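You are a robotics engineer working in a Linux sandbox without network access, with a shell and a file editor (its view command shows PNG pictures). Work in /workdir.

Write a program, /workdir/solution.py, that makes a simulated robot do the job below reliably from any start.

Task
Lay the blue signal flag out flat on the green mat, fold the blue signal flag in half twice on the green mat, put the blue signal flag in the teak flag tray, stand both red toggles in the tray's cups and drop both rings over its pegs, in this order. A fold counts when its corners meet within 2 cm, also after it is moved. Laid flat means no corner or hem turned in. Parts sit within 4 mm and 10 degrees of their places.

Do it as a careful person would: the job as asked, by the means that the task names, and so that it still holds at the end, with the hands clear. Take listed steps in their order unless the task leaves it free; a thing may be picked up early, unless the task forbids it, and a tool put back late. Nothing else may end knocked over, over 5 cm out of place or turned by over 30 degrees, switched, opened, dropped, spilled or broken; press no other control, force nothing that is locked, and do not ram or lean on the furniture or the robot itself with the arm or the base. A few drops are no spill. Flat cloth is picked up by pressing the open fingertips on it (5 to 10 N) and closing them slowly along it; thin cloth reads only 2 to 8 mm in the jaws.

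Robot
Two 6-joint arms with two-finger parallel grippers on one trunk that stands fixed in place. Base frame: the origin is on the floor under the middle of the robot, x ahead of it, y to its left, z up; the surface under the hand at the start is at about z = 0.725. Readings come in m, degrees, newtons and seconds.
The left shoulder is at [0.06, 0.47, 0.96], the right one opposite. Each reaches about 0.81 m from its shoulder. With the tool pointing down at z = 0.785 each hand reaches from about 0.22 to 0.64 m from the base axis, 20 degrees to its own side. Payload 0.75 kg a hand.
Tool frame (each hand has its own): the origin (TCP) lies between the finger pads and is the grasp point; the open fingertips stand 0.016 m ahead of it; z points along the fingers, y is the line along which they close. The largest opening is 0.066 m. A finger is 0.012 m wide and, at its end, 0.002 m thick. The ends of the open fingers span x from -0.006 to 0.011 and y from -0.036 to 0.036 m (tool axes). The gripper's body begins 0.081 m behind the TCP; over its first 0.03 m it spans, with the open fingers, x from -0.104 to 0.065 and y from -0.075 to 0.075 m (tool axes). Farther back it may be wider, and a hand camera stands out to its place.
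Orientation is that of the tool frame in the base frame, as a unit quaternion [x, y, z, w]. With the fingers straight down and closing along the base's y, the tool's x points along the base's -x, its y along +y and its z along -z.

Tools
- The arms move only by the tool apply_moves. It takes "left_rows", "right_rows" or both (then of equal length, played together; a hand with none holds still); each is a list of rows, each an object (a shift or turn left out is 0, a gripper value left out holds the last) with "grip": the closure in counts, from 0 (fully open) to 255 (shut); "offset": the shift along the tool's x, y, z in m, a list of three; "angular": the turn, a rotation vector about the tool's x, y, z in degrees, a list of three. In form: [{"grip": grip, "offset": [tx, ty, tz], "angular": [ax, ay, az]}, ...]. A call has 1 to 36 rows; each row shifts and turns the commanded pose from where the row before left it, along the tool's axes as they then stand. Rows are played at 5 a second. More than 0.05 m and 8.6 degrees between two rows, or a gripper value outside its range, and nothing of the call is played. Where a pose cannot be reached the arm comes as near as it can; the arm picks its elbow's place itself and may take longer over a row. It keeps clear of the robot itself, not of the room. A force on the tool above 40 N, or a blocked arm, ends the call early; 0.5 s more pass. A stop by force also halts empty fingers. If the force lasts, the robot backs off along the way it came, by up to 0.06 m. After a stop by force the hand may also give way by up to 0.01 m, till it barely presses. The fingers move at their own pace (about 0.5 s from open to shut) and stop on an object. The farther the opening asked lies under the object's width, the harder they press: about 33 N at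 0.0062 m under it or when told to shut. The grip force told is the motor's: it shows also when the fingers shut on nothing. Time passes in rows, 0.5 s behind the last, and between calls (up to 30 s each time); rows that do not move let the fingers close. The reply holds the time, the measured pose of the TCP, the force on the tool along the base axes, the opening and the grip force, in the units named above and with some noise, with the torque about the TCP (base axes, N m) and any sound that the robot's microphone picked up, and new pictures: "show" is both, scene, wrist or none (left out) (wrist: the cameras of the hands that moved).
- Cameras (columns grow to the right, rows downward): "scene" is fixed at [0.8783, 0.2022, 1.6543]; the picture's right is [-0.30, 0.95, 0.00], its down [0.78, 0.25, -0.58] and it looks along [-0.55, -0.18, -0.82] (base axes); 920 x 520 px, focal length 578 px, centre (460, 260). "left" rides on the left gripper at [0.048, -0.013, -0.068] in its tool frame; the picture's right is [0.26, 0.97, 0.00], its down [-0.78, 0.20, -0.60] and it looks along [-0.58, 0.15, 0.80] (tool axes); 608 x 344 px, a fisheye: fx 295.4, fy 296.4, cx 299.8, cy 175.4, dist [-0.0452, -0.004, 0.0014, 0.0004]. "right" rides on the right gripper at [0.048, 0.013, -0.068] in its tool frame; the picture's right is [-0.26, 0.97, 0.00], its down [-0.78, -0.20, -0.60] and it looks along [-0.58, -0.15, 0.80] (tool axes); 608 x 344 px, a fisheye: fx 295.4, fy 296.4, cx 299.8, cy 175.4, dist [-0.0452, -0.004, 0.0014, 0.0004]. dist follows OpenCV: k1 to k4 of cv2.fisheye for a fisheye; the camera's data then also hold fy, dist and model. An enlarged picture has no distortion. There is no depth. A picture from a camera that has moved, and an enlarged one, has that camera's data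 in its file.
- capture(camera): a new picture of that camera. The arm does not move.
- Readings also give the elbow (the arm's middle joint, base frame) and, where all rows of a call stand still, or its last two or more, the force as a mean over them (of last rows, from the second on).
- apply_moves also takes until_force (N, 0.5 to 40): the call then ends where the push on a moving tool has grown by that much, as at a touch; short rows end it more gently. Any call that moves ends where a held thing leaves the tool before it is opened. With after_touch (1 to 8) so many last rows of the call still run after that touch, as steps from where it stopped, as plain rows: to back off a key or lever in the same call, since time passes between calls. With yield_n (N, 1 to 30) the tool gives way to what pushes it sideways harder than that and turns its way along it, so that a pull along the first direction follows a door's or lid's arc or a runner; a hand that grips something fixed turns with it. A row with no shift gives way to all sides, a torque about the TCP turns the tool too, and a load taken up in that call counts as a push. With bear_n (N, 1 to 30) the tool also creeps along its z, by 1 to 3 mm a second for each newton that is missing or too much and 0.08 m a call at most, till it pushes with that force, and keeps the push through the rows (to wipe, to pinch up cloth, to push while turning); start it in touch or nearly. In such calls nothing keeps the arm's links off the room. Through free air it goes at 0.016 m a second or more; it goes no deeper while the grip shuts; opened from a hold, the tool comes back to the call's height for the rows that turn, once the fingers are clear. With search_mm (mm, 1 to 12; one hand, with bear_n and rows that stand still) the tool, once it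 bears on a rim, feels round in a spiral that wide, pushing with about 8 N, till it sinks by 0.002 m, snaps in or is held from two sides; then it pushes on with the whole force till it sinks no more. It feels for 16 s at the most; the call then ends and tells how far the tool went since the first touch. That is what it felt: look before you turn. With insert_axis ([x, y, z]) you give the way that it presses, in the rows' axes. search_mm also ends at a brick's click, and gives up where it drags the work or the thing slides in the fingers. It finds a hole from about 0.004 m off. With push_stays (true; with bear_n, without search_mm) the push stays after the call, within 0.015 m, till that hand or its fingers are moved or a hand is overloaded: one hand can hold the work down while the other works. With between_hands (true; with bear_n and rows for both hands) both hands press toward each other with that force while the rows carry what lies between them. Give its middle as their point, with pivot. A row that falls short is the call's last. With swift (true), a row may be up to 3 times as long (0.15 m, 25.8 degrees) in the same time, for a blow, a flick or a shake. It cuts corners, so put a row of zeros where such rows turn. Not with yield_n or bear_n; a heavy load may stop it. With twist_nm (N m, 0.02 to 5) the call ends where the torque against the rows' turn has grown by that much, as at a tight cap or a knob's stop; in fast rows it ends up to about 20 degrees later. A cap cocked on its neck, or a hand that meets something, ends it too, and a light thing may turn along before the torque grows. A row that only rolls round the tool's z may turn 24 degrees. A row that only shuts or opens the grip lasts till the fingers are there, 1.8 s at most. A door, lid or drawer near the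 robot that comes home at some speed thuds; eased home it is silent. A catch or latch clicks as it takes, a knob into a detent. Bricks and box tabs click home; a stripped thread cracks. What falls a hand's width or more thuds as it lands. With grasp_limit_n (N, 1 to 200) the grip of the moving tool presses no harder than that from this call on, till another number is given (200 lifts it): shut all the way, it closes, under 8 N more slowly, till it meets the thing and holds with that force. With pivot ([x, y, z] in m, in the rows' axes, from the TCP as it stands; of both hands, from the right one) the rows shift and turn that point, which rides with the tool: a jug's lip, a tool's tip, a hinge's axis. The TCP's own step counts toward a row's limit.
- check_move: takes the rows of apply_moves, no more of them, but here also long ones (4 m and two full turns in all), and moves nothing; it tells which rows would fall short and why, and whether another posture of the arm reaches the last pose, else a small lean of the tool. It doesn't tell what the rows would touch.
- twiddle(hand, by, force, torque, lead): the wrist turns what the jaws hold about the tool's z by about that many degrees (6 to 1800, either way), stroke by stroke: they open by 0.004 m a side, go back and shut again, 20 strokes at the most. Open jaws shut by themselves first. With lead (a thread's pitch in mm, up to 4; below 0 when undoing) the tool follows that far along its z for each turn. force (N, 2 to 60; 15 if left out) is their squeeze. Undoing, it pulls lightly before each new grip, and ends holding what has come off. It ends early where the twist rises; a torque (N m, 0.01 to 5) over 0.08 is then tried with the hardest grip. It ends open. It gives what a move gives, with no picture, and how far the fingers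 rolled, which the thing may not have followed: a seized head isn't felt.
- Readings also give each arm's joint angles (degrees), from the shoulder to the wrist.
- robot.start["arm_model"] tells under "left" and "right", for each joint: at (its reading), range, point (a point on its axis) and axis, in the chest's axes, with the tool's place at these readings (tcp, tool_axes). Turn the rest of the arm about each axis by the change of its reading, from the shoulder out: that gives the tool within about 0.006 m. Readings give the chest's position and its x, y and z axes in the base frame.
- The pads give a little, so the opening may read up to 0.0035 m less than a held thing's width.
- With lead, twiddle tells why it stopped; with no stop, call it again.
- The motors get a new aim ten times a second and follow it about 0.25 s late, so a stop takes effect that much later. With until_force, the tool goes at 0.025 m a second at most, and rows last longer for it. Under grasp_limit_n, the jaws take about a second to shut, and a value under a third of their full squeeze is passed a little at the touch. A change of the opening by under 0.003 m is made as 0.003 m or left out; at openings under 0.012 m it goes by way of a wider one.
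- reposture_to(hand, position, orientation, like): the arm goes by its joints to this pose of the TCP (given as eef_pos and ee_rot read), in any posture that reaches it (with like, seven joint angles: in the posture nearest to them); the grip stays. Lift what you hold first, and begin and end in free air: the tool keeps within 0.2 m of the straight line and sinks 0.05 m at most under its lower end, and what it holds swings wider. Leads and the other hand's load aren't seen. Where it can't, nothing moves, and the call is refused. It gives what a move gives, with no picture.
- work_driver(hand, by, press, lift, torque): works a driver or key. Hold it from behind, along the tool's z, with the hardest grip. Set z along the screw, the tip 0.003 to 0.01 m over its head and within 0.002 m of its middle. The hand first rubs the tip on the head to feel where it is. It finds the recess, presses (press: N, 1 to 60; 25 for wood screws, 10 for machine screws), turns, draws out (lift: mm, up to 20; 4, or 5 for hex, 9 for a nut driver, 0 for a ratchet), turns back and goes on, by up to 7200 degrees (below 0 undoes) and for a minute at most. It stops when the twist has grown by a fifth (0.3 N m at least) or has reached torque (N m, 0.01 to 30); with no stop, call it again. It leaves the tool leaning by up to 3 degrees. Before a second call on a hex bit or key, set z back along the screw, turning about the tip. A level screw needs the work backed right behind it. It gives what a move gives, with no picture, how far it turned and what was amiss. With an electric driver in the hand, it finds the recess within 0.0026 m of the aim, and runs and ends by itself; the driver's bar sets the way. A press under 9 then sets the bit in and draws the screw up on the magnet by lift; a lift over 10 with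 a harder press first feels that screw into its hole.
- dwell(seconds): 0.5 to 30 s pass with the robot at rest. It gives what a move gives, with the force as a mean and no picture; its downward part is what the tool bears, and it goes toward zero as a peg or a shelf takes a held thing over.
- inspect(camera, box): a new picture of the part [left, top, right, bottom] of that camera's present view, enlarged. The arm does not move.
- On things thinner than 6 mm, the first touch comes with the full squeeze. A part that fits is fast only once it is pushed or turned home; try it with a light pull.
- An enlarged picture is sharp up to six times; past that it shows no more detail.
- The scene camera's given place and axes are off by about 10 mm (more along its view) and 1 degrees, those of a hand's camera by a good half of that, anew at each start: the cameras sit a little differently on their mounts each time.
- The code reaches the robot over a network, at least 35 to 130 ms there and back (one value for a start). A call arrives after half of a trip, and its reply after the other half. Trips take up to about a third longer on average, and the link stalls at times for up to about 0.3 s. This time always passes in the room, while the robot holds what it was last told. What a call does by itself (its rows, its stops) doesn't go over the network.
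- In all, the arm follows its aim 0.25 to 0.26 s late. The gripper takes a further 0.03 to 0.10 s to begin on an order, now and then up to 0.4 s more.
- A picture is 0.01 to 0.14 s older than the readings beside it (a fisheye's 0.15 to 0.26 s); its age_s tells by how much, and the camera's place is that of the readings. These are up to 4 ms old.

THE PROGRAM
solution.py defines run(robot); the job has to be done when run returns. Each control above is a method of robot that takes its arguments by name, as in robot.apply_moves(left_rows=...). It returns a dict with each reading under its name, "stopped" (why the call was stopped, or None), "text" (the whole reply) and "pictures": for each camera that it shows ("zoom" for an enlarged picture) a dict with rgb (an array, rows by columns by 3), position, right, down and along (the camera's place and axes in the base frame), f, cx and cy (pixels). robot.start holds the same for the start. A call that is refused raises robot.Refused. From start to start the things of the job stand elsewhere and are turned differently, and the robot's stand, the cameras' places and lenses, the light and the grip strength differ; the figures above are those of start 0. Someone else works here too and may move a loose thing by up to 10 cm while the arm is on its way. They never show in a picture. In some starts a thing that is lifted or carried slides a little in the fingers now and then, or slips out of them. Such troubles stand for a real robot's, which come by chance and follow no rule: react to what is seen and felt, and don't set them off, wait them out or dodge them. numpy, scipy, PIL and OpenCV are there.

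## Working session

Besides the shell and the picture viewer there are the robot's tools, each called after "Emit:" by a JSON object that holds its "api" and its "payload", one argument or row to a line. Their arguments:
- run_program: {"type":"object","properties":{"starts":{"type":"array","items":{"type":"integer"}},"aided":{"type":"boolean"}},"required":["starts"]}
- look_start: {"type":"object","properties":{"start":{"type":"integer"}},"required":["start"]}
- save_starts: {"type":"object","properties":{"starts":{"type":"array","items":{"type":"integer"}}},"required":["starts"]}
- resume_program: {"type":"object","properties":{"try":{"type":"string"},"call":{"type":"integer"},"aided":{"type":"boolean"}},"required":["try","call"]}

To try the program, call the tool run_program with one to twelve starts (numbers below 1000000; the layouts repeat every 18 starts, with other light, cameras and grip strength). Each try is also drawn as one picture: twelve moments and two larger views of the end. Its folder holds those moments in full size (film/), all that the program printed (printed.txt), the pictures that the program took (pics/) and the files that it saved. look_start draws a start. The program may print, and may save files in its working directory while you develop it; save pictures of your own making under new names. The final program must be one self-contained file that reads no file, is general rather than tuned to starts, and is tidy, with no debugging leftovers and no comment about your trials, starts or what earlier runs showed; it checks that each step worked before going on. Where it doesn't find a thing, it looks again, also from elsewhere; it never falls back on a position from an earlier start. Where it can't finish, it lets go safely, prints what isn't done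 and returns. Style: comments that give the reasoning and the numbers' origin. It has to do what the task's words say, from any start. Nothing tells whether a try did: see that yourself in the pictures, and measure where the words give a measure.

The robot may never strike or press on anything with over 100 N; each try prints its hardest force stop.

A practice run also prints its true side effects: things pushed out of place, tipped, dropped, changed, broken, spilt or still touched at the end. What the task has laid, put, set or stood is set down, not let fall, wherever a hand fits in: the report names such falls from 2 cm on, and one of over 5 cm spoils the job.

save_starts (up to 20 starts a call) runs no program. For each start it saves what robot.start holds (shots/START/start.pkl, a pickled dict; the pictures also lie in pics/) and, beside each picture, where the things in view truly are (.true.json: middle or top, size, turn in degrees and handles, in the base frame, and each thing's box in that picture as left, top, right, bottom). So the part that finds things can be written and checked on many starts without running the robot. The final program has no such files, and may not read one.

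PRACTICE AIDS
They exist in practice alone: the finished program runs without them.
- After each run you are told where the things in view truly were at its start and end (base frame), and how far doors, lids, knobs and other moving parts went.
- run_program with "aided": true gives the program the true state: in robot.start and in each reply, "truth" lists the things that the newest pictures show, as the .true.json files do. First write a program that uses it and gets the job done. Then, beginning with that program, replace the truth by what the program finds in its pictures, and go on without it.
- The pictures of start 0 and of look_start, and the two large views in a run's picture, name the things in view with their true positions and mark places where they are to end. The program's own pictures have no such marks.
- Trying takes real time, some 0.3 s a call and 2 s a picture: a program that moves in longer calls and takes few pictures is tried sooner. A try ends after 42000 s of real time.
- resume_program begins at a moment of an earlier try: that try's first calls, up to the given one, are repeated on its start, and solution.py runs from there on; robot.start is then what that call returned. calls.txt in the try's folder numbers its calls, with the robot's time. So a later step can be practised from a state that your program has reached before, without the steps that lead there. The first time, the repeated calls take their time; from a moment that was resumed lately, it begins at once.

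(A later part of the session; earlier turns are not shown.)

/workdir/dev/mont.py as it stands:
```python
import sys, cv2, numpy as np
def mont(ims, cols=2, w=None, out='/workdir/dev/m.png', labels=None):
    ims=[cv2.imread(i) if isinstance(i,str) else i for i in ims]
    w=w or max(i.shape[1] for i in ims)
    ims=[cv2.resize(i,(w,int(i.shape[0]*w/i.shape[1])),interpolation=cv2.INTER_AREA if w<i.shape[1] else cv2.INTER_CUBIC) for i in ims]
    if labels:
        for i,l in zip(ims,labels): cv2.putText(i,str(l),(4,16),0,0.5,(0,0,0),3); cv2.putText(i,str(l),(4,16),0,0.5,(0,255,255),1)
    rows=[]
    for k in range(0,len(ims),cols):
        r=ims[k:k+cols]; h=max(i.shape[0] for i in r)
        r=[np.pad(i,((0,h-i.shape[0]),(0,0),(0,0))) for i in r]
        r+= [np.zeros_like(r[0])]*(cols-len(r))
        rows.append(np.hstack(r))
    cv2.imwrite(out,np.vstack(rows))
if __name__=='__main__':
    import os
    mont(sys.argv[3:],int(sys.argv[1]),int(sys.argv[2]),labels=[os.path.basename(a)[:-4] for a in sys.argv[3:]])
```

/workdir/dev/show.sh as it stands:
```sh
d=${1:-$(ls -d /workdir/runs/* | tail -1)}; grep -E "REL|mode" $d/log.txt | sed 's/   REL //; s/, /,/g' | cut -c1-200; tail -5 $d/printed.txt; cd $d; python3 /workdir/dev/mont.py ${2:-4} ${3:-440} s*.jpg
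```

```bash
cd /workdir; for s in 216 217 218 219 220 221 222 223 224 228 230 232; do echo "== $s $(grep -E '^mode' runs/034_start$s/log.txt | sed 's/f2.*pull/pull/; s/final.*//') $(grep pat runs/034_start$s/log.txt | tr -d ' \n')"; grep -E "^P FOLD1|hem|^Q (pinched|FOLD2|scooped|TRAY)|STOP|UNREACHED|TROUBLE|Error" runs/034_start$s/log.txt | sed 's/, /,/g; s/ top 0.[0-9]*//; s/L short.in.z//' | cut -c1-130; done
```

```text
== 216 mode mode=45 o2=0.04 depth=0.022 lean=8 pull=0.0 o3=0.064 y3=0 carry=0.06  pat[0,10,0,12]pat[0,9,0,10]
P FOLD1   t75  [-12,9] [3,10] R [-7,-5] [0,0] at [440,159] [437,-220] 0.46 0.741
TROUBLE no near pinch
== 217 mode mode=58 o2=0.036 depth=0.032 lean=30 pull=0.0 o3=0.064 y3=0 carry=0.06  pat[0,10,0,14]pat[0,8,0,12]
P FOLD1   t75  [-4,2] [21,28] R [-3,4] [0,0] at [436,147] [441,-223] 0.43 0.753
   hem [482,-29] -40 leans 30 6 gap 48 plat 39
Q pinched t140 MAX 342 at [420,-31] [[7,170,21],[-11,-170,0],[-9,-168,0],[12,168,25]] open 0.37 w2.0 w1.7 
Q FOLD2   t161 MAX 69 at [457,-117] [[-5,-29,19],[14,36,6],[-5,18,0],[-4,-24,25]] open 0.24 w15.7 w65.5 
Q scooped t176 MAX 69 at [441,-117] [[-4,-29,19],[13,36,5],[-7,17,0],[-3,-23,24]] open 0.21 w15.7 w2.0 
Q TRAY    t188 MAX 65 at [566,-401] [[27,-5,26],[-33,15,12],[-17,-5,6],[22,-6,30]] open 0.21 w15.7 w65.5 
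== 218 mode mode=35 o2=0.044 depth=0.022 lean=8 pull=0.0 o3=0.05 y3=0 carry=0.06  pat[0,11,0,12]pat[0,8,8,12]
P FOLD1   t75  [-12,7] [2,10] R [-2,5] [0,11] at [437,225] [443,-154] 0.48 0.743
TROUBLE no near pinch
== 219 mode mode=45 o2=0.04 depth=0.032 lean=30 pull=0.0 o3=0.05 y3=0 carry=0.12  pat[0,13,0,13]pat[0,4,0,11]
P FOLD1   t69  [2,4] [3,9] R [-7,0] [0,1] at [452,151] [438,-225] 0.47 0.744
   hem [484,-33] -30 leans 30 6 gap 46 plat 46
Q pinched t102 MAX 334 at [430,-40] [[19,167,3],[-18,-165,0],[-11,-165,0],[10,163,10]] open 0.41 w2.2 w1.5 
Q FOLD2   t122 MAX 62 at [450,-104] [[-17,-32,5],[10,25,2],[9,6,4],[-3,2,16]] open 0.24 w16.4 w66.0 
Q scooped t134 MAX 60 at [439,-104] [[-14,-31,5],[8,25,1],[6,5,1],[-1,2,16]] open 0.23 w16.4 w1.5 
Q TRAY    t146 MAX 54 at [495,-412] [[26,-16,12],[-19,13,11],[-2,-1,7],[-5,3,24]] open 0.23 w16.4 w66.0 
== 220 mode mode=58 o2=0.036 depth=0.022 lean=8 pull=0.0 o3=0.064 y3=0 carry=0.12  pat[0,10,0,12]pat[0,6,0,12]
P FOLD1   t86  [-4,8] [3,11] R [-3,-8] [0,2] at [442,153] [444,-221] 0.47 0.743
   hem [459,-35] -17 leans 24 2 gap 30 plat 41
Q pinched t142 MAX 370 at [401,-31] [[13,184,3],[-13,-177,0],[-12,-185,0],[13,177,12]] open 0.42 w2.0 w30.2 
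Q FOLD2   t162 MAX 87 at [472,-43] [[18,5,0],[-17,39,0],[-9,-2,11],[9,-43,2]] open 0.23 w16.0 w66.0 
== 221 mode mode=35 o2=0.044 depth=0.032 lean=30 pull=0.0 o3=0.064 y3=0 carry=0.12  pat[0,11,0,13]pat[0,7,0,11]
P FOLD1   t74  [-7,3] [3,10] R [-5,0] [0,0] at [439,154] [437,-224] 0.44 0.743
TROUBLE no near pinch
== 222 mode mode=45 o2=0.04 depth=0.022 lean=8 pull=0.008 o3=0.05 y3=0 carry=0.06  pat[0,11,0,13]pat[0,9,0,11]
P FOLD1   t74  [1,-1] [2,13] R [-34,-9] [0,0] at [450,148] [428,-213] 0.48 0.744
   hem [483,-37] -28 leans 18 4 gap 26 plat 53
Q pinched t124 MAX 348 at [424,-35] [[16,172,2],[-30,-164,0],[1,-176,0],[13,168,14]] open 0.43 w1.9 w1.1 
Q FOLD2   t144 MAX 176 at [474,-57] [[-2,11,0],[-29,24,10],[-51,-75,0],[81,41,9]] open 0.22 w15.6 w66.1 
== 223 mode mode=58 o2=0.036 depth=0.032 lean=30 pull=0.008 o3=0.05 y3=0 carry=0.06  pat[0,10,0,12]pat[0,9,0,10]
P FOLD1   t73  [18,-1] [19,15] R [14,6] [0,1] at [452,221] [453,-151] 0.47 0.744
   hem [495,38] -37 leans 30 8 gap 49 plat 45
Q pinched t106 MAX 349 at [424,35] [[0,173,22],[16,-175,0],[4,-168,1],[-19,170,15]] open 0.42 w1.6 w1.8 
   STOP 116.0 stopped in row 4 (right hand): the force on the tool passed its limit 
Q FOLD2   t128 MAX 28 at [450,107] [[-7,14,0],[8,3,1],[5,-9,10],[-6,-8,0]] open 0.22 w16.0 w65.8 
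Q scooped t139 MAX 30 at [431,115] [[-8,14,0],[9,3,1],[9,-10,7],[-9,-8,0]] open 0.21 w16.0 w1.6 
Q TRAY    t150 MAX 28 at [384,-329] [[-10,-10,6],[-6,8,7],[7,11,15],[10,-10,6]] open 0.22 w16.0 w66.0 
== 224 mode mode=35 o2=0.044 depth=0.022 lean=8 pull=0.008 o3=0.064 y3=0 carry=0.06  pat[0,11,0,12]pat[0,3,0,12]
P FOLD1   t86  [6,5] [6,13] R [5,-7] [7,10] at [446,143] [443,-225] 0.45 0.746
   hem [480,-43] -28 leans 16 4 gap 22 plat 51
Q pinched t124 MAX 341 at [427,-40] [[10,171,6],[-4,-164,4],[-8,-170,7],[1,164,14]] open 0.39 w2.0 w1.8 
Q FOLD2   t140 MAX 188 at [502,-88] [[58,-10,4],[-40,-5,0],[-99,-6,36],[83,22,0]] open 0.18 w15.8 w66.0 
== 228 mode mode=45 o2=0.04 depth=0.032 lean=30 pull=0.008 o3=0.064 y3=0 carry=0.12  pat[0,11,0,12]pat[0,9,0,10]
P FOLD1   t84  [-12,12] [3,9] R [7,-9] [0,0] at [444,263] [449,-116] 0.46 0.743
   hem [491,50] None leans 30 4 gap 53 plat 41
Q pinched t136 MAX 360 at [419,47] [[-10,180,2],[7,-170,0],[0,-180,0],[2,169,9]] open 0.42 w0.0 w2.0 
TROUBLE no far pinch
== 230 mode mode=58 o2=0.036 depth=0.022 lean=8 pull=0.008 o3=0.05 y3=0 carry=0.12  pat[0,11,0,12]pat[0,11,0,10]
P FOLD1   t83  [-8,6] [4,11] R [-6,-3] [0,0] at [441,130] [431,-248] 0.42 0.743
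TROUBLE no near pinch
== 232 mode mode=35 o2=0.044 depth=0.032 lean=30 pull=0.008 o3=0.05 y3=0 carry=0.12  pat[0,10,0,16]pat[0,8,0,12]
P FOLD1   t76  [-6,8] [4,9] R [3,-5] [0,0] at [449,265] [450,-114] 0.49 0.742
   hem [477,70] -20 leans 30 0 gap 47 plat 44
Q pinched t131 MAX 336 at [440,62] [[5,169,4],[-4,-157,0],[-10,-167,0],[10,155,9]] open 0.4 w1.6 w1.8 
Q FOLD2   t153 MAX 155 at [473,47] [[37,-61,0],[19,-65,7],[-16,54,0],[-40,73,0]] open 0.28 w16.1 w65.7 
```

```bash
cd /workdir; python3 dev/mont.py 5 384 $(for s in 216 221 219 223 224; do ls runs/034_start$s/*_{edgedown?,nshut?}.jpg; if [ $s = 216 -o $s = 221 ]; then ls runs/034_start$s/*_edge?.jpg runs/034_start$s/*_edge?.jpg; else ls runs/034_start$s/*_{hem,shut}?.jpg; fi; done) $(for s in 219 223 224 217 232; do ls runs/034_start$s/*_hangs.jpg; done) $(for s in 219 223 224 217 232; do ls runs/034_start$s/*_FOLD2zr.jpg; done); for s in 216 221 219 223 224; do grep -E "^Q (near|half|hang|laid)|span" runs/034_start$s/log.txt | sed 's/, /,/g; s/ top 0.[0-9]*//'; done
```

```text
Q near    t113 MAX 376 at [416,-19] [[13,189,2],[-20,-183,0],[-14,-186,0],[23,179,11]] open 0.43 w0.0 w65.8 
Q near    t94 MAX 364 at [409,-29] [[-6,182,3],[2,-182,0],[6,-181,0],[-4,181,10]] open 0.41 w0.0 w65.9 
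Q near    t88 MAX 355 at [416,-32] [[4,179,3],[-4,-176,0],[4,-176,0],[-4,174,9]] open 0.43 w2.5 w65.7 
   span [100,5,-5]
Q half    t105 MAX 238 at [437,-31] [[14,119,3],[-13,-117,0],[-6,-118,0],[5,116,8]] open 0.3 w2.2 w1.5 
Q hang    t110 MAX 104 at [571,-107] [[-3,-35,66],[-23,34,28],[-28,20,29],[54,-19,73]] open 0.08 w2.2 w1.5 
Q laid    t113 MAX 62 at [451,-103] [[-15,-32,4],[11,24,3],[9,5,4],[-3,2,15]] open 0.23 w2.2 w1.5 
Q near    t92 MAX 353 at [421,36] [[2,175,21],[14,-177,0],[0,-170,1],[-15,173,14]] open 0.44 w66.0 w1.8 
   span [99,6,-7]
Q half    t109 MAX 248 at [423,46] [[-10,122,18],[25,-122,0],[12,-118,1],[-29,118,13]] open 0.3 w1.6 w1.8 
Q hang    t115 MAX 83 at [556,125] [[-38,-2,49],[22,15,50],[44,2,55],[-28,-15,46]] open 0.07 w1.6 w1.8 
Q laid    t119 MAX 29 at [450,108] [[-8,14,0],[8,4,0],[7,-9,10],[-6,-8,0]] open 0.22 w1.6 w1.8 
Q near    t107 MAX 357 at [409,-43] [[2,179,6],[5,-172,6],[0,-178,10],[-6,171,13]] open 0.41 w2.0 w66.0 
   span [114,5,0]
Q half    t127 MAX 236 at [430,-32] [[7,119,4],[-1,-114,12],[-4,-117,14],[-3,112,10]] open 0.28 w2.0 w1.8 
Q hang    t130 MAX 97 at [455,-102] [[33,-2,52],[-36,-21,62],[-39,-15,42],[42,37,57]] open 0.09 w2.0 w1.8 
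Q laid    t133 MAX 109 at [512,-125] [[40,-9,143],[-45,-11,140],[-47,-6,109],[52,27,137]] open 0.1 top 1.026 w1.8 w1.8 
```

View /workdir/dev/m.png

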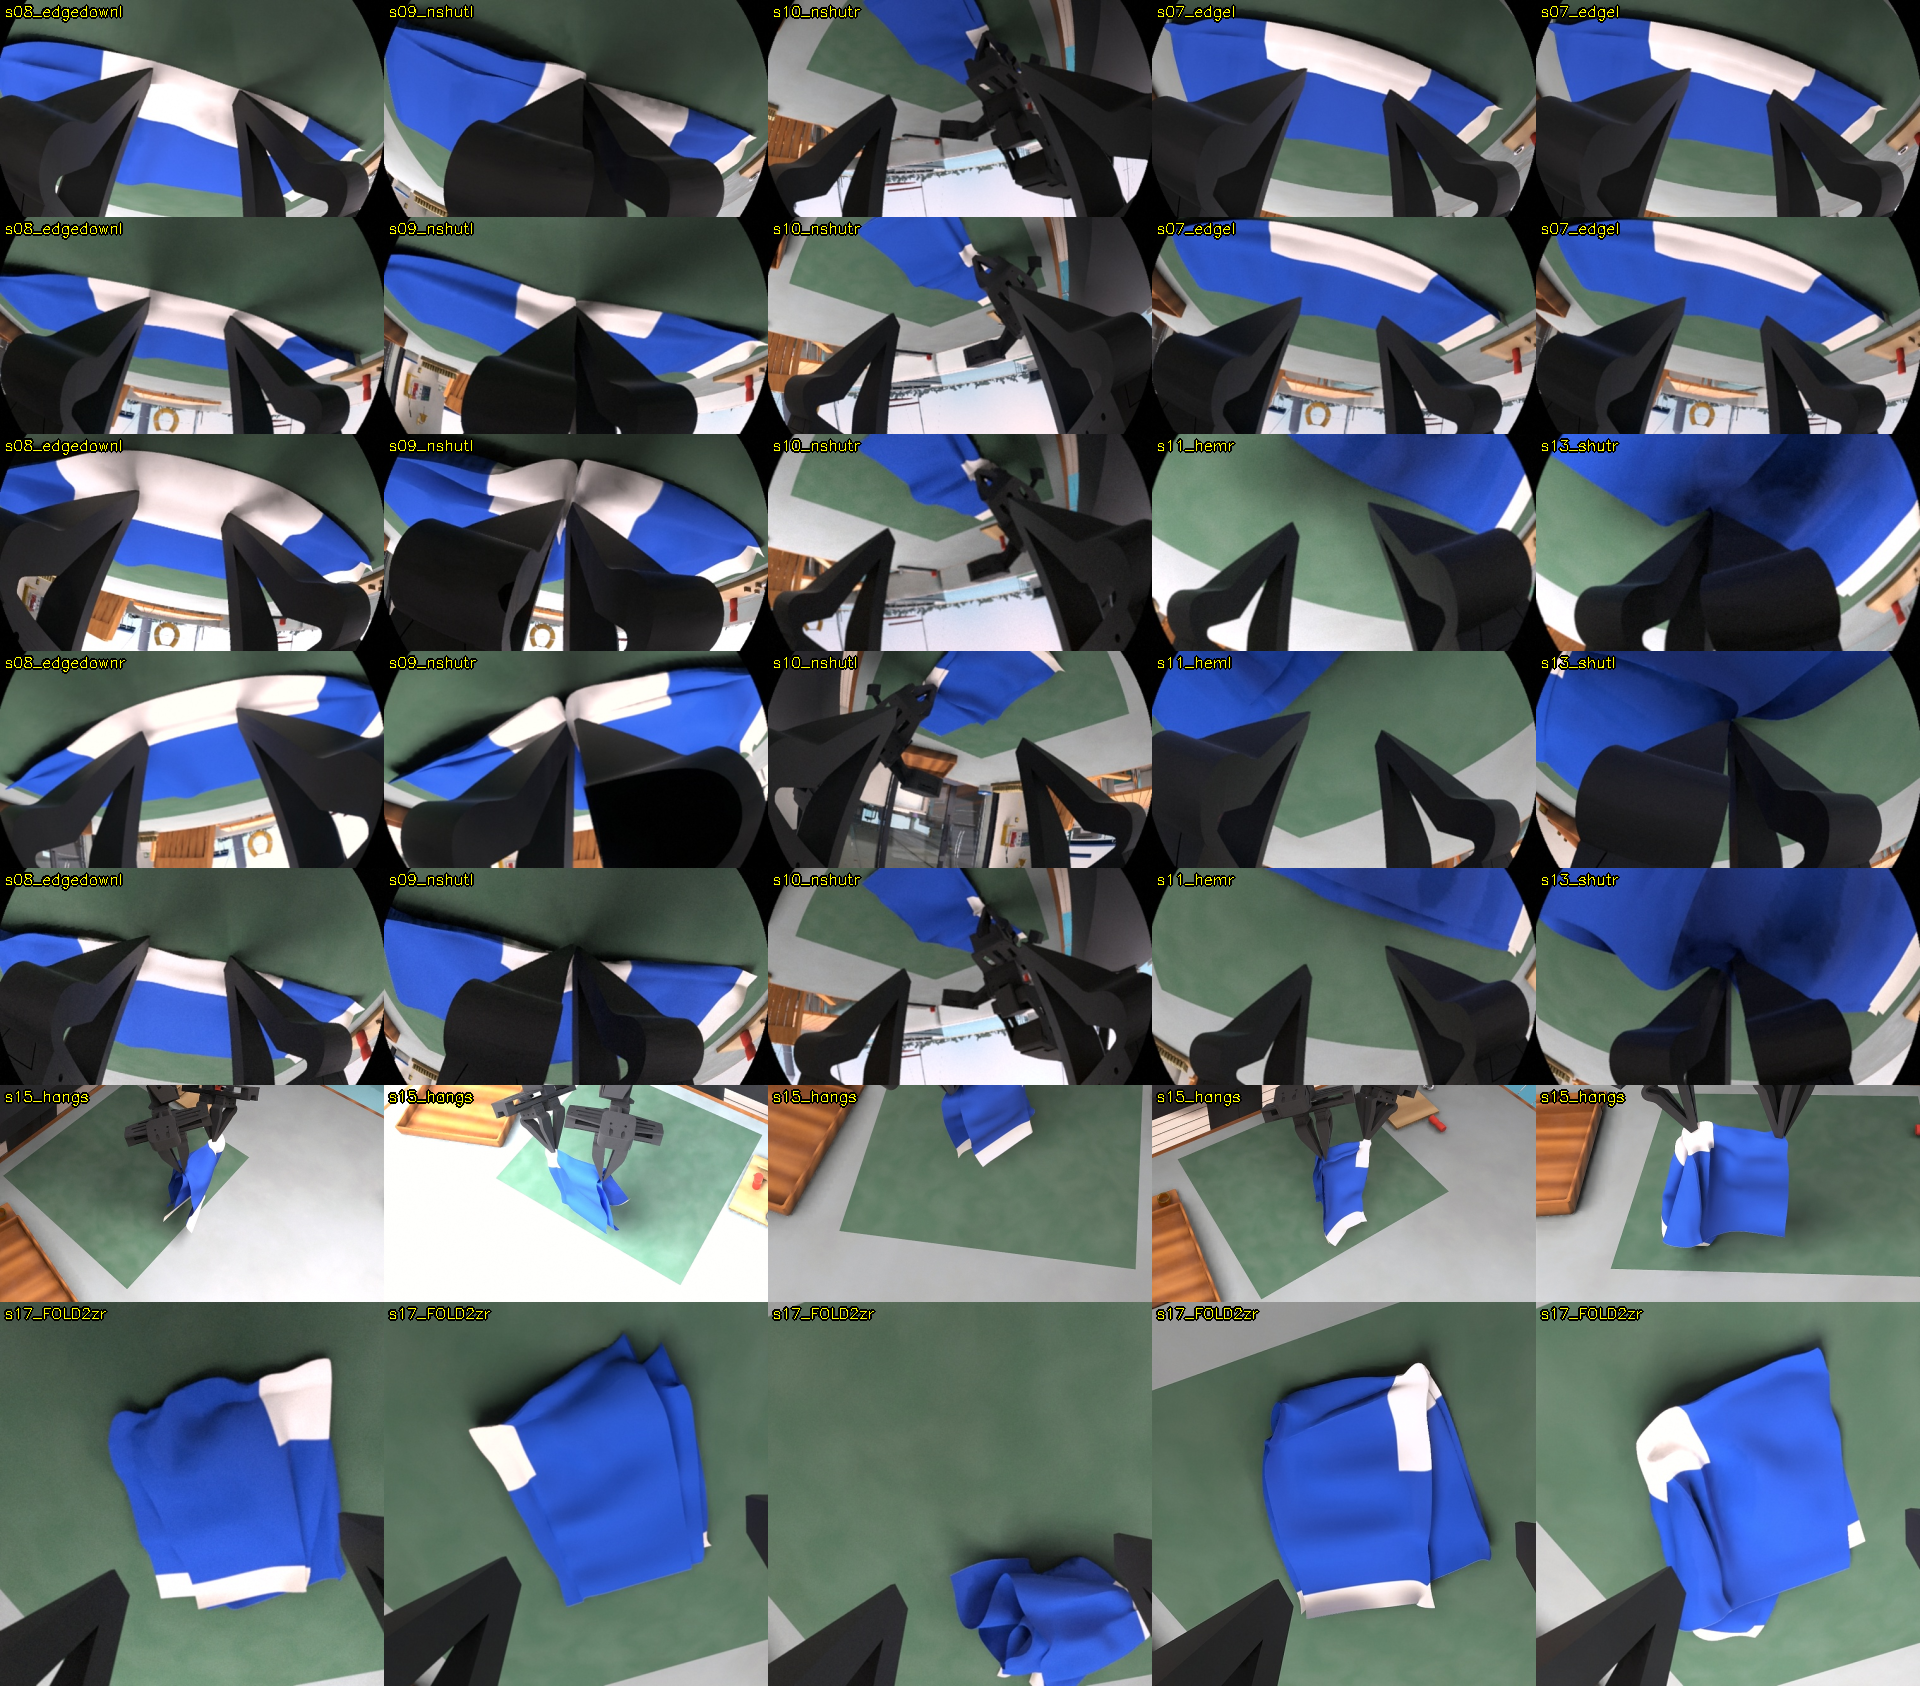

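```bash
cd /workdir && ls src dev && wc -l src/*.py && cat src/00_head.py src/10_geom.py
```

```text
dev:
__pycache__
an12.py
beam.py
build.py
cal
cal1.pkl
cal1.py
cal2.py
cal3.py
cal4.py
cal5.py
carve.py
col.py
devtools.py
dry6.py
fake.py
gaps.sh
hull.npy
last.sh
layouts.png
layouts.py
lint.py
m.png
m1.png
meas.py
mont.py
plan2.py
r12.npy
replay.py
sheet.py
sheet0.png
sheet1.png
sheet2.png
show.sh
sol.py
stiff.py
stiff2.py
t_cal.py
t_corner.py
t_hair.py
t_side.py
t_tray.py
vis.py
x1.py
x10.py
x11.py
x12.py
x13.py
x14.py
x15.py
x16.py
x17.py
x18.py
x2.py
x3.py
x4.py
x5.py
x6.py
x7.py
x8.py
x9.py
xc2.py
xc3.py
xcommon.py
xlib.py
y1.py
y2.py
y3.py
y4.py
y4_old.py
y5.py
y6.py
y7.py
ycommon.py

src:
00_head.py
10_geom.py
20_arm.py
25_clear.py
30_calib.py
40_touch.py
45_flag_sight.py
46_tray_sight.py
50_tray.py
60_flag.py
   18 src/00_head.py
  225 src/10_geom.py
  281 src/20_arm.py
   37 src/25_clear.py
  187 src/30_calib.py
  118 src/40_touch.py
  115 src/45_flag_sight.py
   92 src/46_tray_sight.py
   86 src/50_tray.py
  147 src/60_flag.py
 1306 total
"""Spread and fold the signal flag, stow it in the tray, then stow toggles and rings."""
import itertools

import cv2
import numpy as np
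from scipy import ndimage
from scipy.optimize import least_squares
from scipy.spatial.transform import Rotation

TABLE = 0.725                      # height of the table top, from the job sheet
MAT = np.array([0.38, 0.46])       # the green mat, measured: depth and width
TIP = 0.016                        # the fingertips stand this far ahead of the TCP
JAW = 0.066                        # largest opening
UP = np.array([0.0, 0.0, 1.0])


class Trouble(Exception):
    """A step did not work and the program has no further way to try it."""
# ---------------------------------------------------------------- geometry

def unit(v):
    v = np.asarray(v, float)
    return v / (np.linalg.norm(v, axis=-1, keepdims=True) + 1e-12)


def turn(rotvec):
    return cv2.Rodrigues(np.asarray(rotvec, float))[0]


def rotvec(R):
    return Rotation.from_matrix(R).as_rotvec()


def frame(R, p):
    T = np.eye(4)
    T[:3, :3], T[:3, 3] = R, p
    return T


def inverse(T):
    return frame(T[:3, :3].T, -T[:3, :3].T @ T[:3, 3])


def apply(T, points):
    return np.asarray(points, float) @ T[:3, :3].T + T[:3, 3]


def nudge(six):
    """A small rigid motion: rotation vector, then shift."""
    return frame(turn(six[:3]), six[3:])


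def shifted(T, shift):
    return frame(T[:3, :3], T[:3, 3] + shift)


def between(A, B, s):
    """The pose a share s of the way from A to B."""
    R = A[:3, :3] @ turn(s * rotvec(A[:3, :3].T @ B[:3, :3]))
    return frame(R, (1 - s) * A[:3, 3] + s * B[:3, 3])


def heading(degrees):
    a = np.radians(degrees)
    return np.array([np.cos(a), np.sin(a), 0.0])


def bearing(v):
    return np.degrees(np.arctan2(v[1], v[0]))


def wrapped(degrees, period=360.0):
    return (degrees + period / 2) % period - period / 2


def at(xy, z):
    return np.array([xy[0], xy[1], z], float)


def attitude(yaw, lean=0.0, roll=0.0):
    """Tool axes for fingers that point down and lean toward the bearing yaw.

    The jaws close square to that bearing, and the hand camera looks along it.
    """
    fingers_down = np.diag([-1.0, 1.0, -1.0])
    return Rotation.from_euler("ZYX", [yaw, -lean, roll], degrees=True).as_matrix() @ fingers_down


def tips_at(point, R):
    """The tool pose that puts the middle of the fingertips on a point."""
    return frame(R, np.asarray(point, float) - TIP * R[:, 2])


def tips_of(T):
    return T[:3, 3] + TIP * T[:3, 2]


# ---------------------------------------------------------------- pictures

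class View:
    """A picture with its lens and the camera's calibrated pose."""

    def __init__(self, picture, owner, joints=None):
        self.rgb = (np.asarray(picture["rgb"]) * owner.balance).astype(np.float32)
        self.focal = np.array([picture["f"], picture.get("fy", picture["f"])])
        self.centre = np.array([picture["cx"], picture["cy"]]) - 0.5
        self.dist = picture["dist"] if picture.get("model") == "fisheye" else None
        u, _, v = np.linalg.svd(np.array([picture[k] for k in ("right", "down", "along")]).T)
        self.told = frame(u @ v, picture["position"])
        self.owner, self.joints = owner, joints
        self.place()

    def place(self):
        self.pose = self.owner.camera_pose(self.told, self.joints)
        self.eye = self.pose[:3, 3]

    def _bend(self, angle):
        return 1 + sum(k * angle ** (2 * i + 2) for i, k in enumerate(self.dist))

    def own_rays(self, pixels):
        xy = (np.asarray(pixels, float) - self.centre) / self.focal
        if self.dist is None:
            return unit(np.concatenate([xy, np.ones_like(xy[..., :1])], -1))
        angle = bent = np.linalg.norm(xy, axis=-1, keepdims=True)
        for _ in range(8):
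            angle = bent / self._bend(angle)
        return np.concatenate([unit(xy) * np.sin(angle), np.cos(angle)], -1)

    def rays(self, pixels):
        return self.own_rays(pixels) @ self.pose[:3, :3].T

    def on_level(self, pixels, z):
        d = self.rays(pixels)
        return self.eye + d * (z - self.eye[2]) / np.minimum(d[..., 2:], -1e-3)

    def pixels(self, points):
        c = apply(inverse(self.pose), points)
        if self.dist is None:
            return c[..., :2] / np.maximum(c[..., 2:], 1e-3) * self.focal + self.centre
        angle = np.arctan2(np.linalg.norm(c[..., :2], axis=-1, keepdims=True), c[..., 2:])
        return unit(c[..., :2]) * angle * self._bend(angle) * self.focal + self.centre

    def shows(self, points, margin=0):
        p = self.pixels(points)
        size = np.array(self.rgb.shape[1::-1])
        return np.all((p >= margin) & (p <= size - 1 - margin), axis=-1)


class Plan:
    """A picture redrawn as seen from straight above, on the level z."""

    def __init__(self, view, middle, half, z, step=0.001):
        self.step, self.z = step, z
        self.origin = np.asarray(middle[:2], float) - half
        n = np.round(2 * np.broadcast_to(half, 2) / step).astype(int) + 1
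        grid = np.stack(np.meshgrid(np.arange(n[0]), np.arange(n[1])), -1)
        self.points = self.world(grid)
        p = view.pixels(self.points).astype(np.float32)
        self.rgb = cv2.remap(view.rgb, p[..., 0], p[..., 1], cv2.INTER_LINEAR)

    def world(self, cells):
        xy = np.asarray(cells, float) * self.step + self.origin
        return np.concatenate([xy, np.full_like(xy[..., :1], self.z)], -1)

    def cells(self, points):
        return (np.asarray(points, float)[..., :2] - self.origin) / self.step


def sample(image, pixels):
    """Bilinear values of an image at pixel positions."""
    where = [pixels[..., 1], pixels[..., 0]]
    if image.ndim == 2:
        return ndimage.map_coordinates(image, where, order=1, mode="nearest")
    return np.stack([sample(image[..., k], pixels) for k in range(image.shape[2])], -1)


def smooth(rgb, sigma=1.0):
    return cv2.GaussianBlur(rgb.astype(np.float32), (0, 0), sigma)


def edges(grey, least):
    """Sub-pixel edge points of a smooth image, with normals toward the brighter side."""
    gx, gy = cv2.Sobel(grey, cv2.CV_32F, 1, 0) / 8, cv2.Sobel(grey, cv2.CV_32F, 0, 1) / 8
    slope = np.hypot(gx, gy)
    v, u = np.nonzero(slope > least)
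    p, n, here = np.c_[u, v].astype(float), unit(np.c_[gx[v, u], gy[v, u]]), slope[v, u]
    a, b = sample(slope, p - n), sample(slope, p + n)
    crest = (here >= a) & (here > b)
    p += n * (0.5 * (a - b) / np.minimum(a + b - 2 * here, -1e-6))[:, None]
    return p[crest], n[crest]


def blobs(mask, least=1):
    """The connected parts of a mask with at least so many pixels, largest first."""
    _, labels, stats, _ = cv2.connectedComponentsWithStats(mask.astype(np.uint8))
    area = stats[:, cv2.CC_STAT_AREA]
    return [labels == i for i in np.argsort(-area) if i > 0 and area[i] >= least]


def disc(radius):
    return cv2.getStructuringElement(cv2.MORPH_ELLIPSE, (2 * radius + 1, 2 * radius + 1))


def opened(mask, radius):
    return cv2.morphologyEx(mask.astype(np.uint8), cv2.MORPH_OPEN, disc(radius)) > 0


def closed(mask, radius):
    return cv2.morphologyEx(mask.astype(np.uint8), cv2.MORPH_CLOSE, disc(radius)) > 0


def grown(mask, radius):
    return cv2.dilate(mask.astype(np.uint8), disc(radius)) > 0


def channels(rgb):
    return np.moveaxis(np.asarray(rgb, np.float32) + 1, -1, 0)


# Colours are told by ratios of the channels, which hold under any brightness.
def is_green(rgb):
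    r, g, b = channels(rgb)
    return (g > 1.15 * r) & (g > 1.08 * b) & (g > 30)


def is_blue(rgb):
    r, g, b = channels(rgb)
    return (b > 1.9 * r) & (b > 1.5 * g) & (b > 40)


def is_red(rgb):
    r, g, b = channels(rgb)
    return (r > 2.0 * g) & (r > 1.8 * b) & (g < 1.45 * b + 6) & (r > 50)


def is_wood(rgb):
    r, g, b = channels(rgb)
    return (r > 1.12 * g) & (g > 1.17 * b) & (r > 1.45 * b) & (r > 35)


def is_brass(rgb):
    r, g, b = channels(rgb)
    return (g > 0.66 * r) & (g < 1.05 * r) & (b < 0.5 * g) & (g > 35)
```

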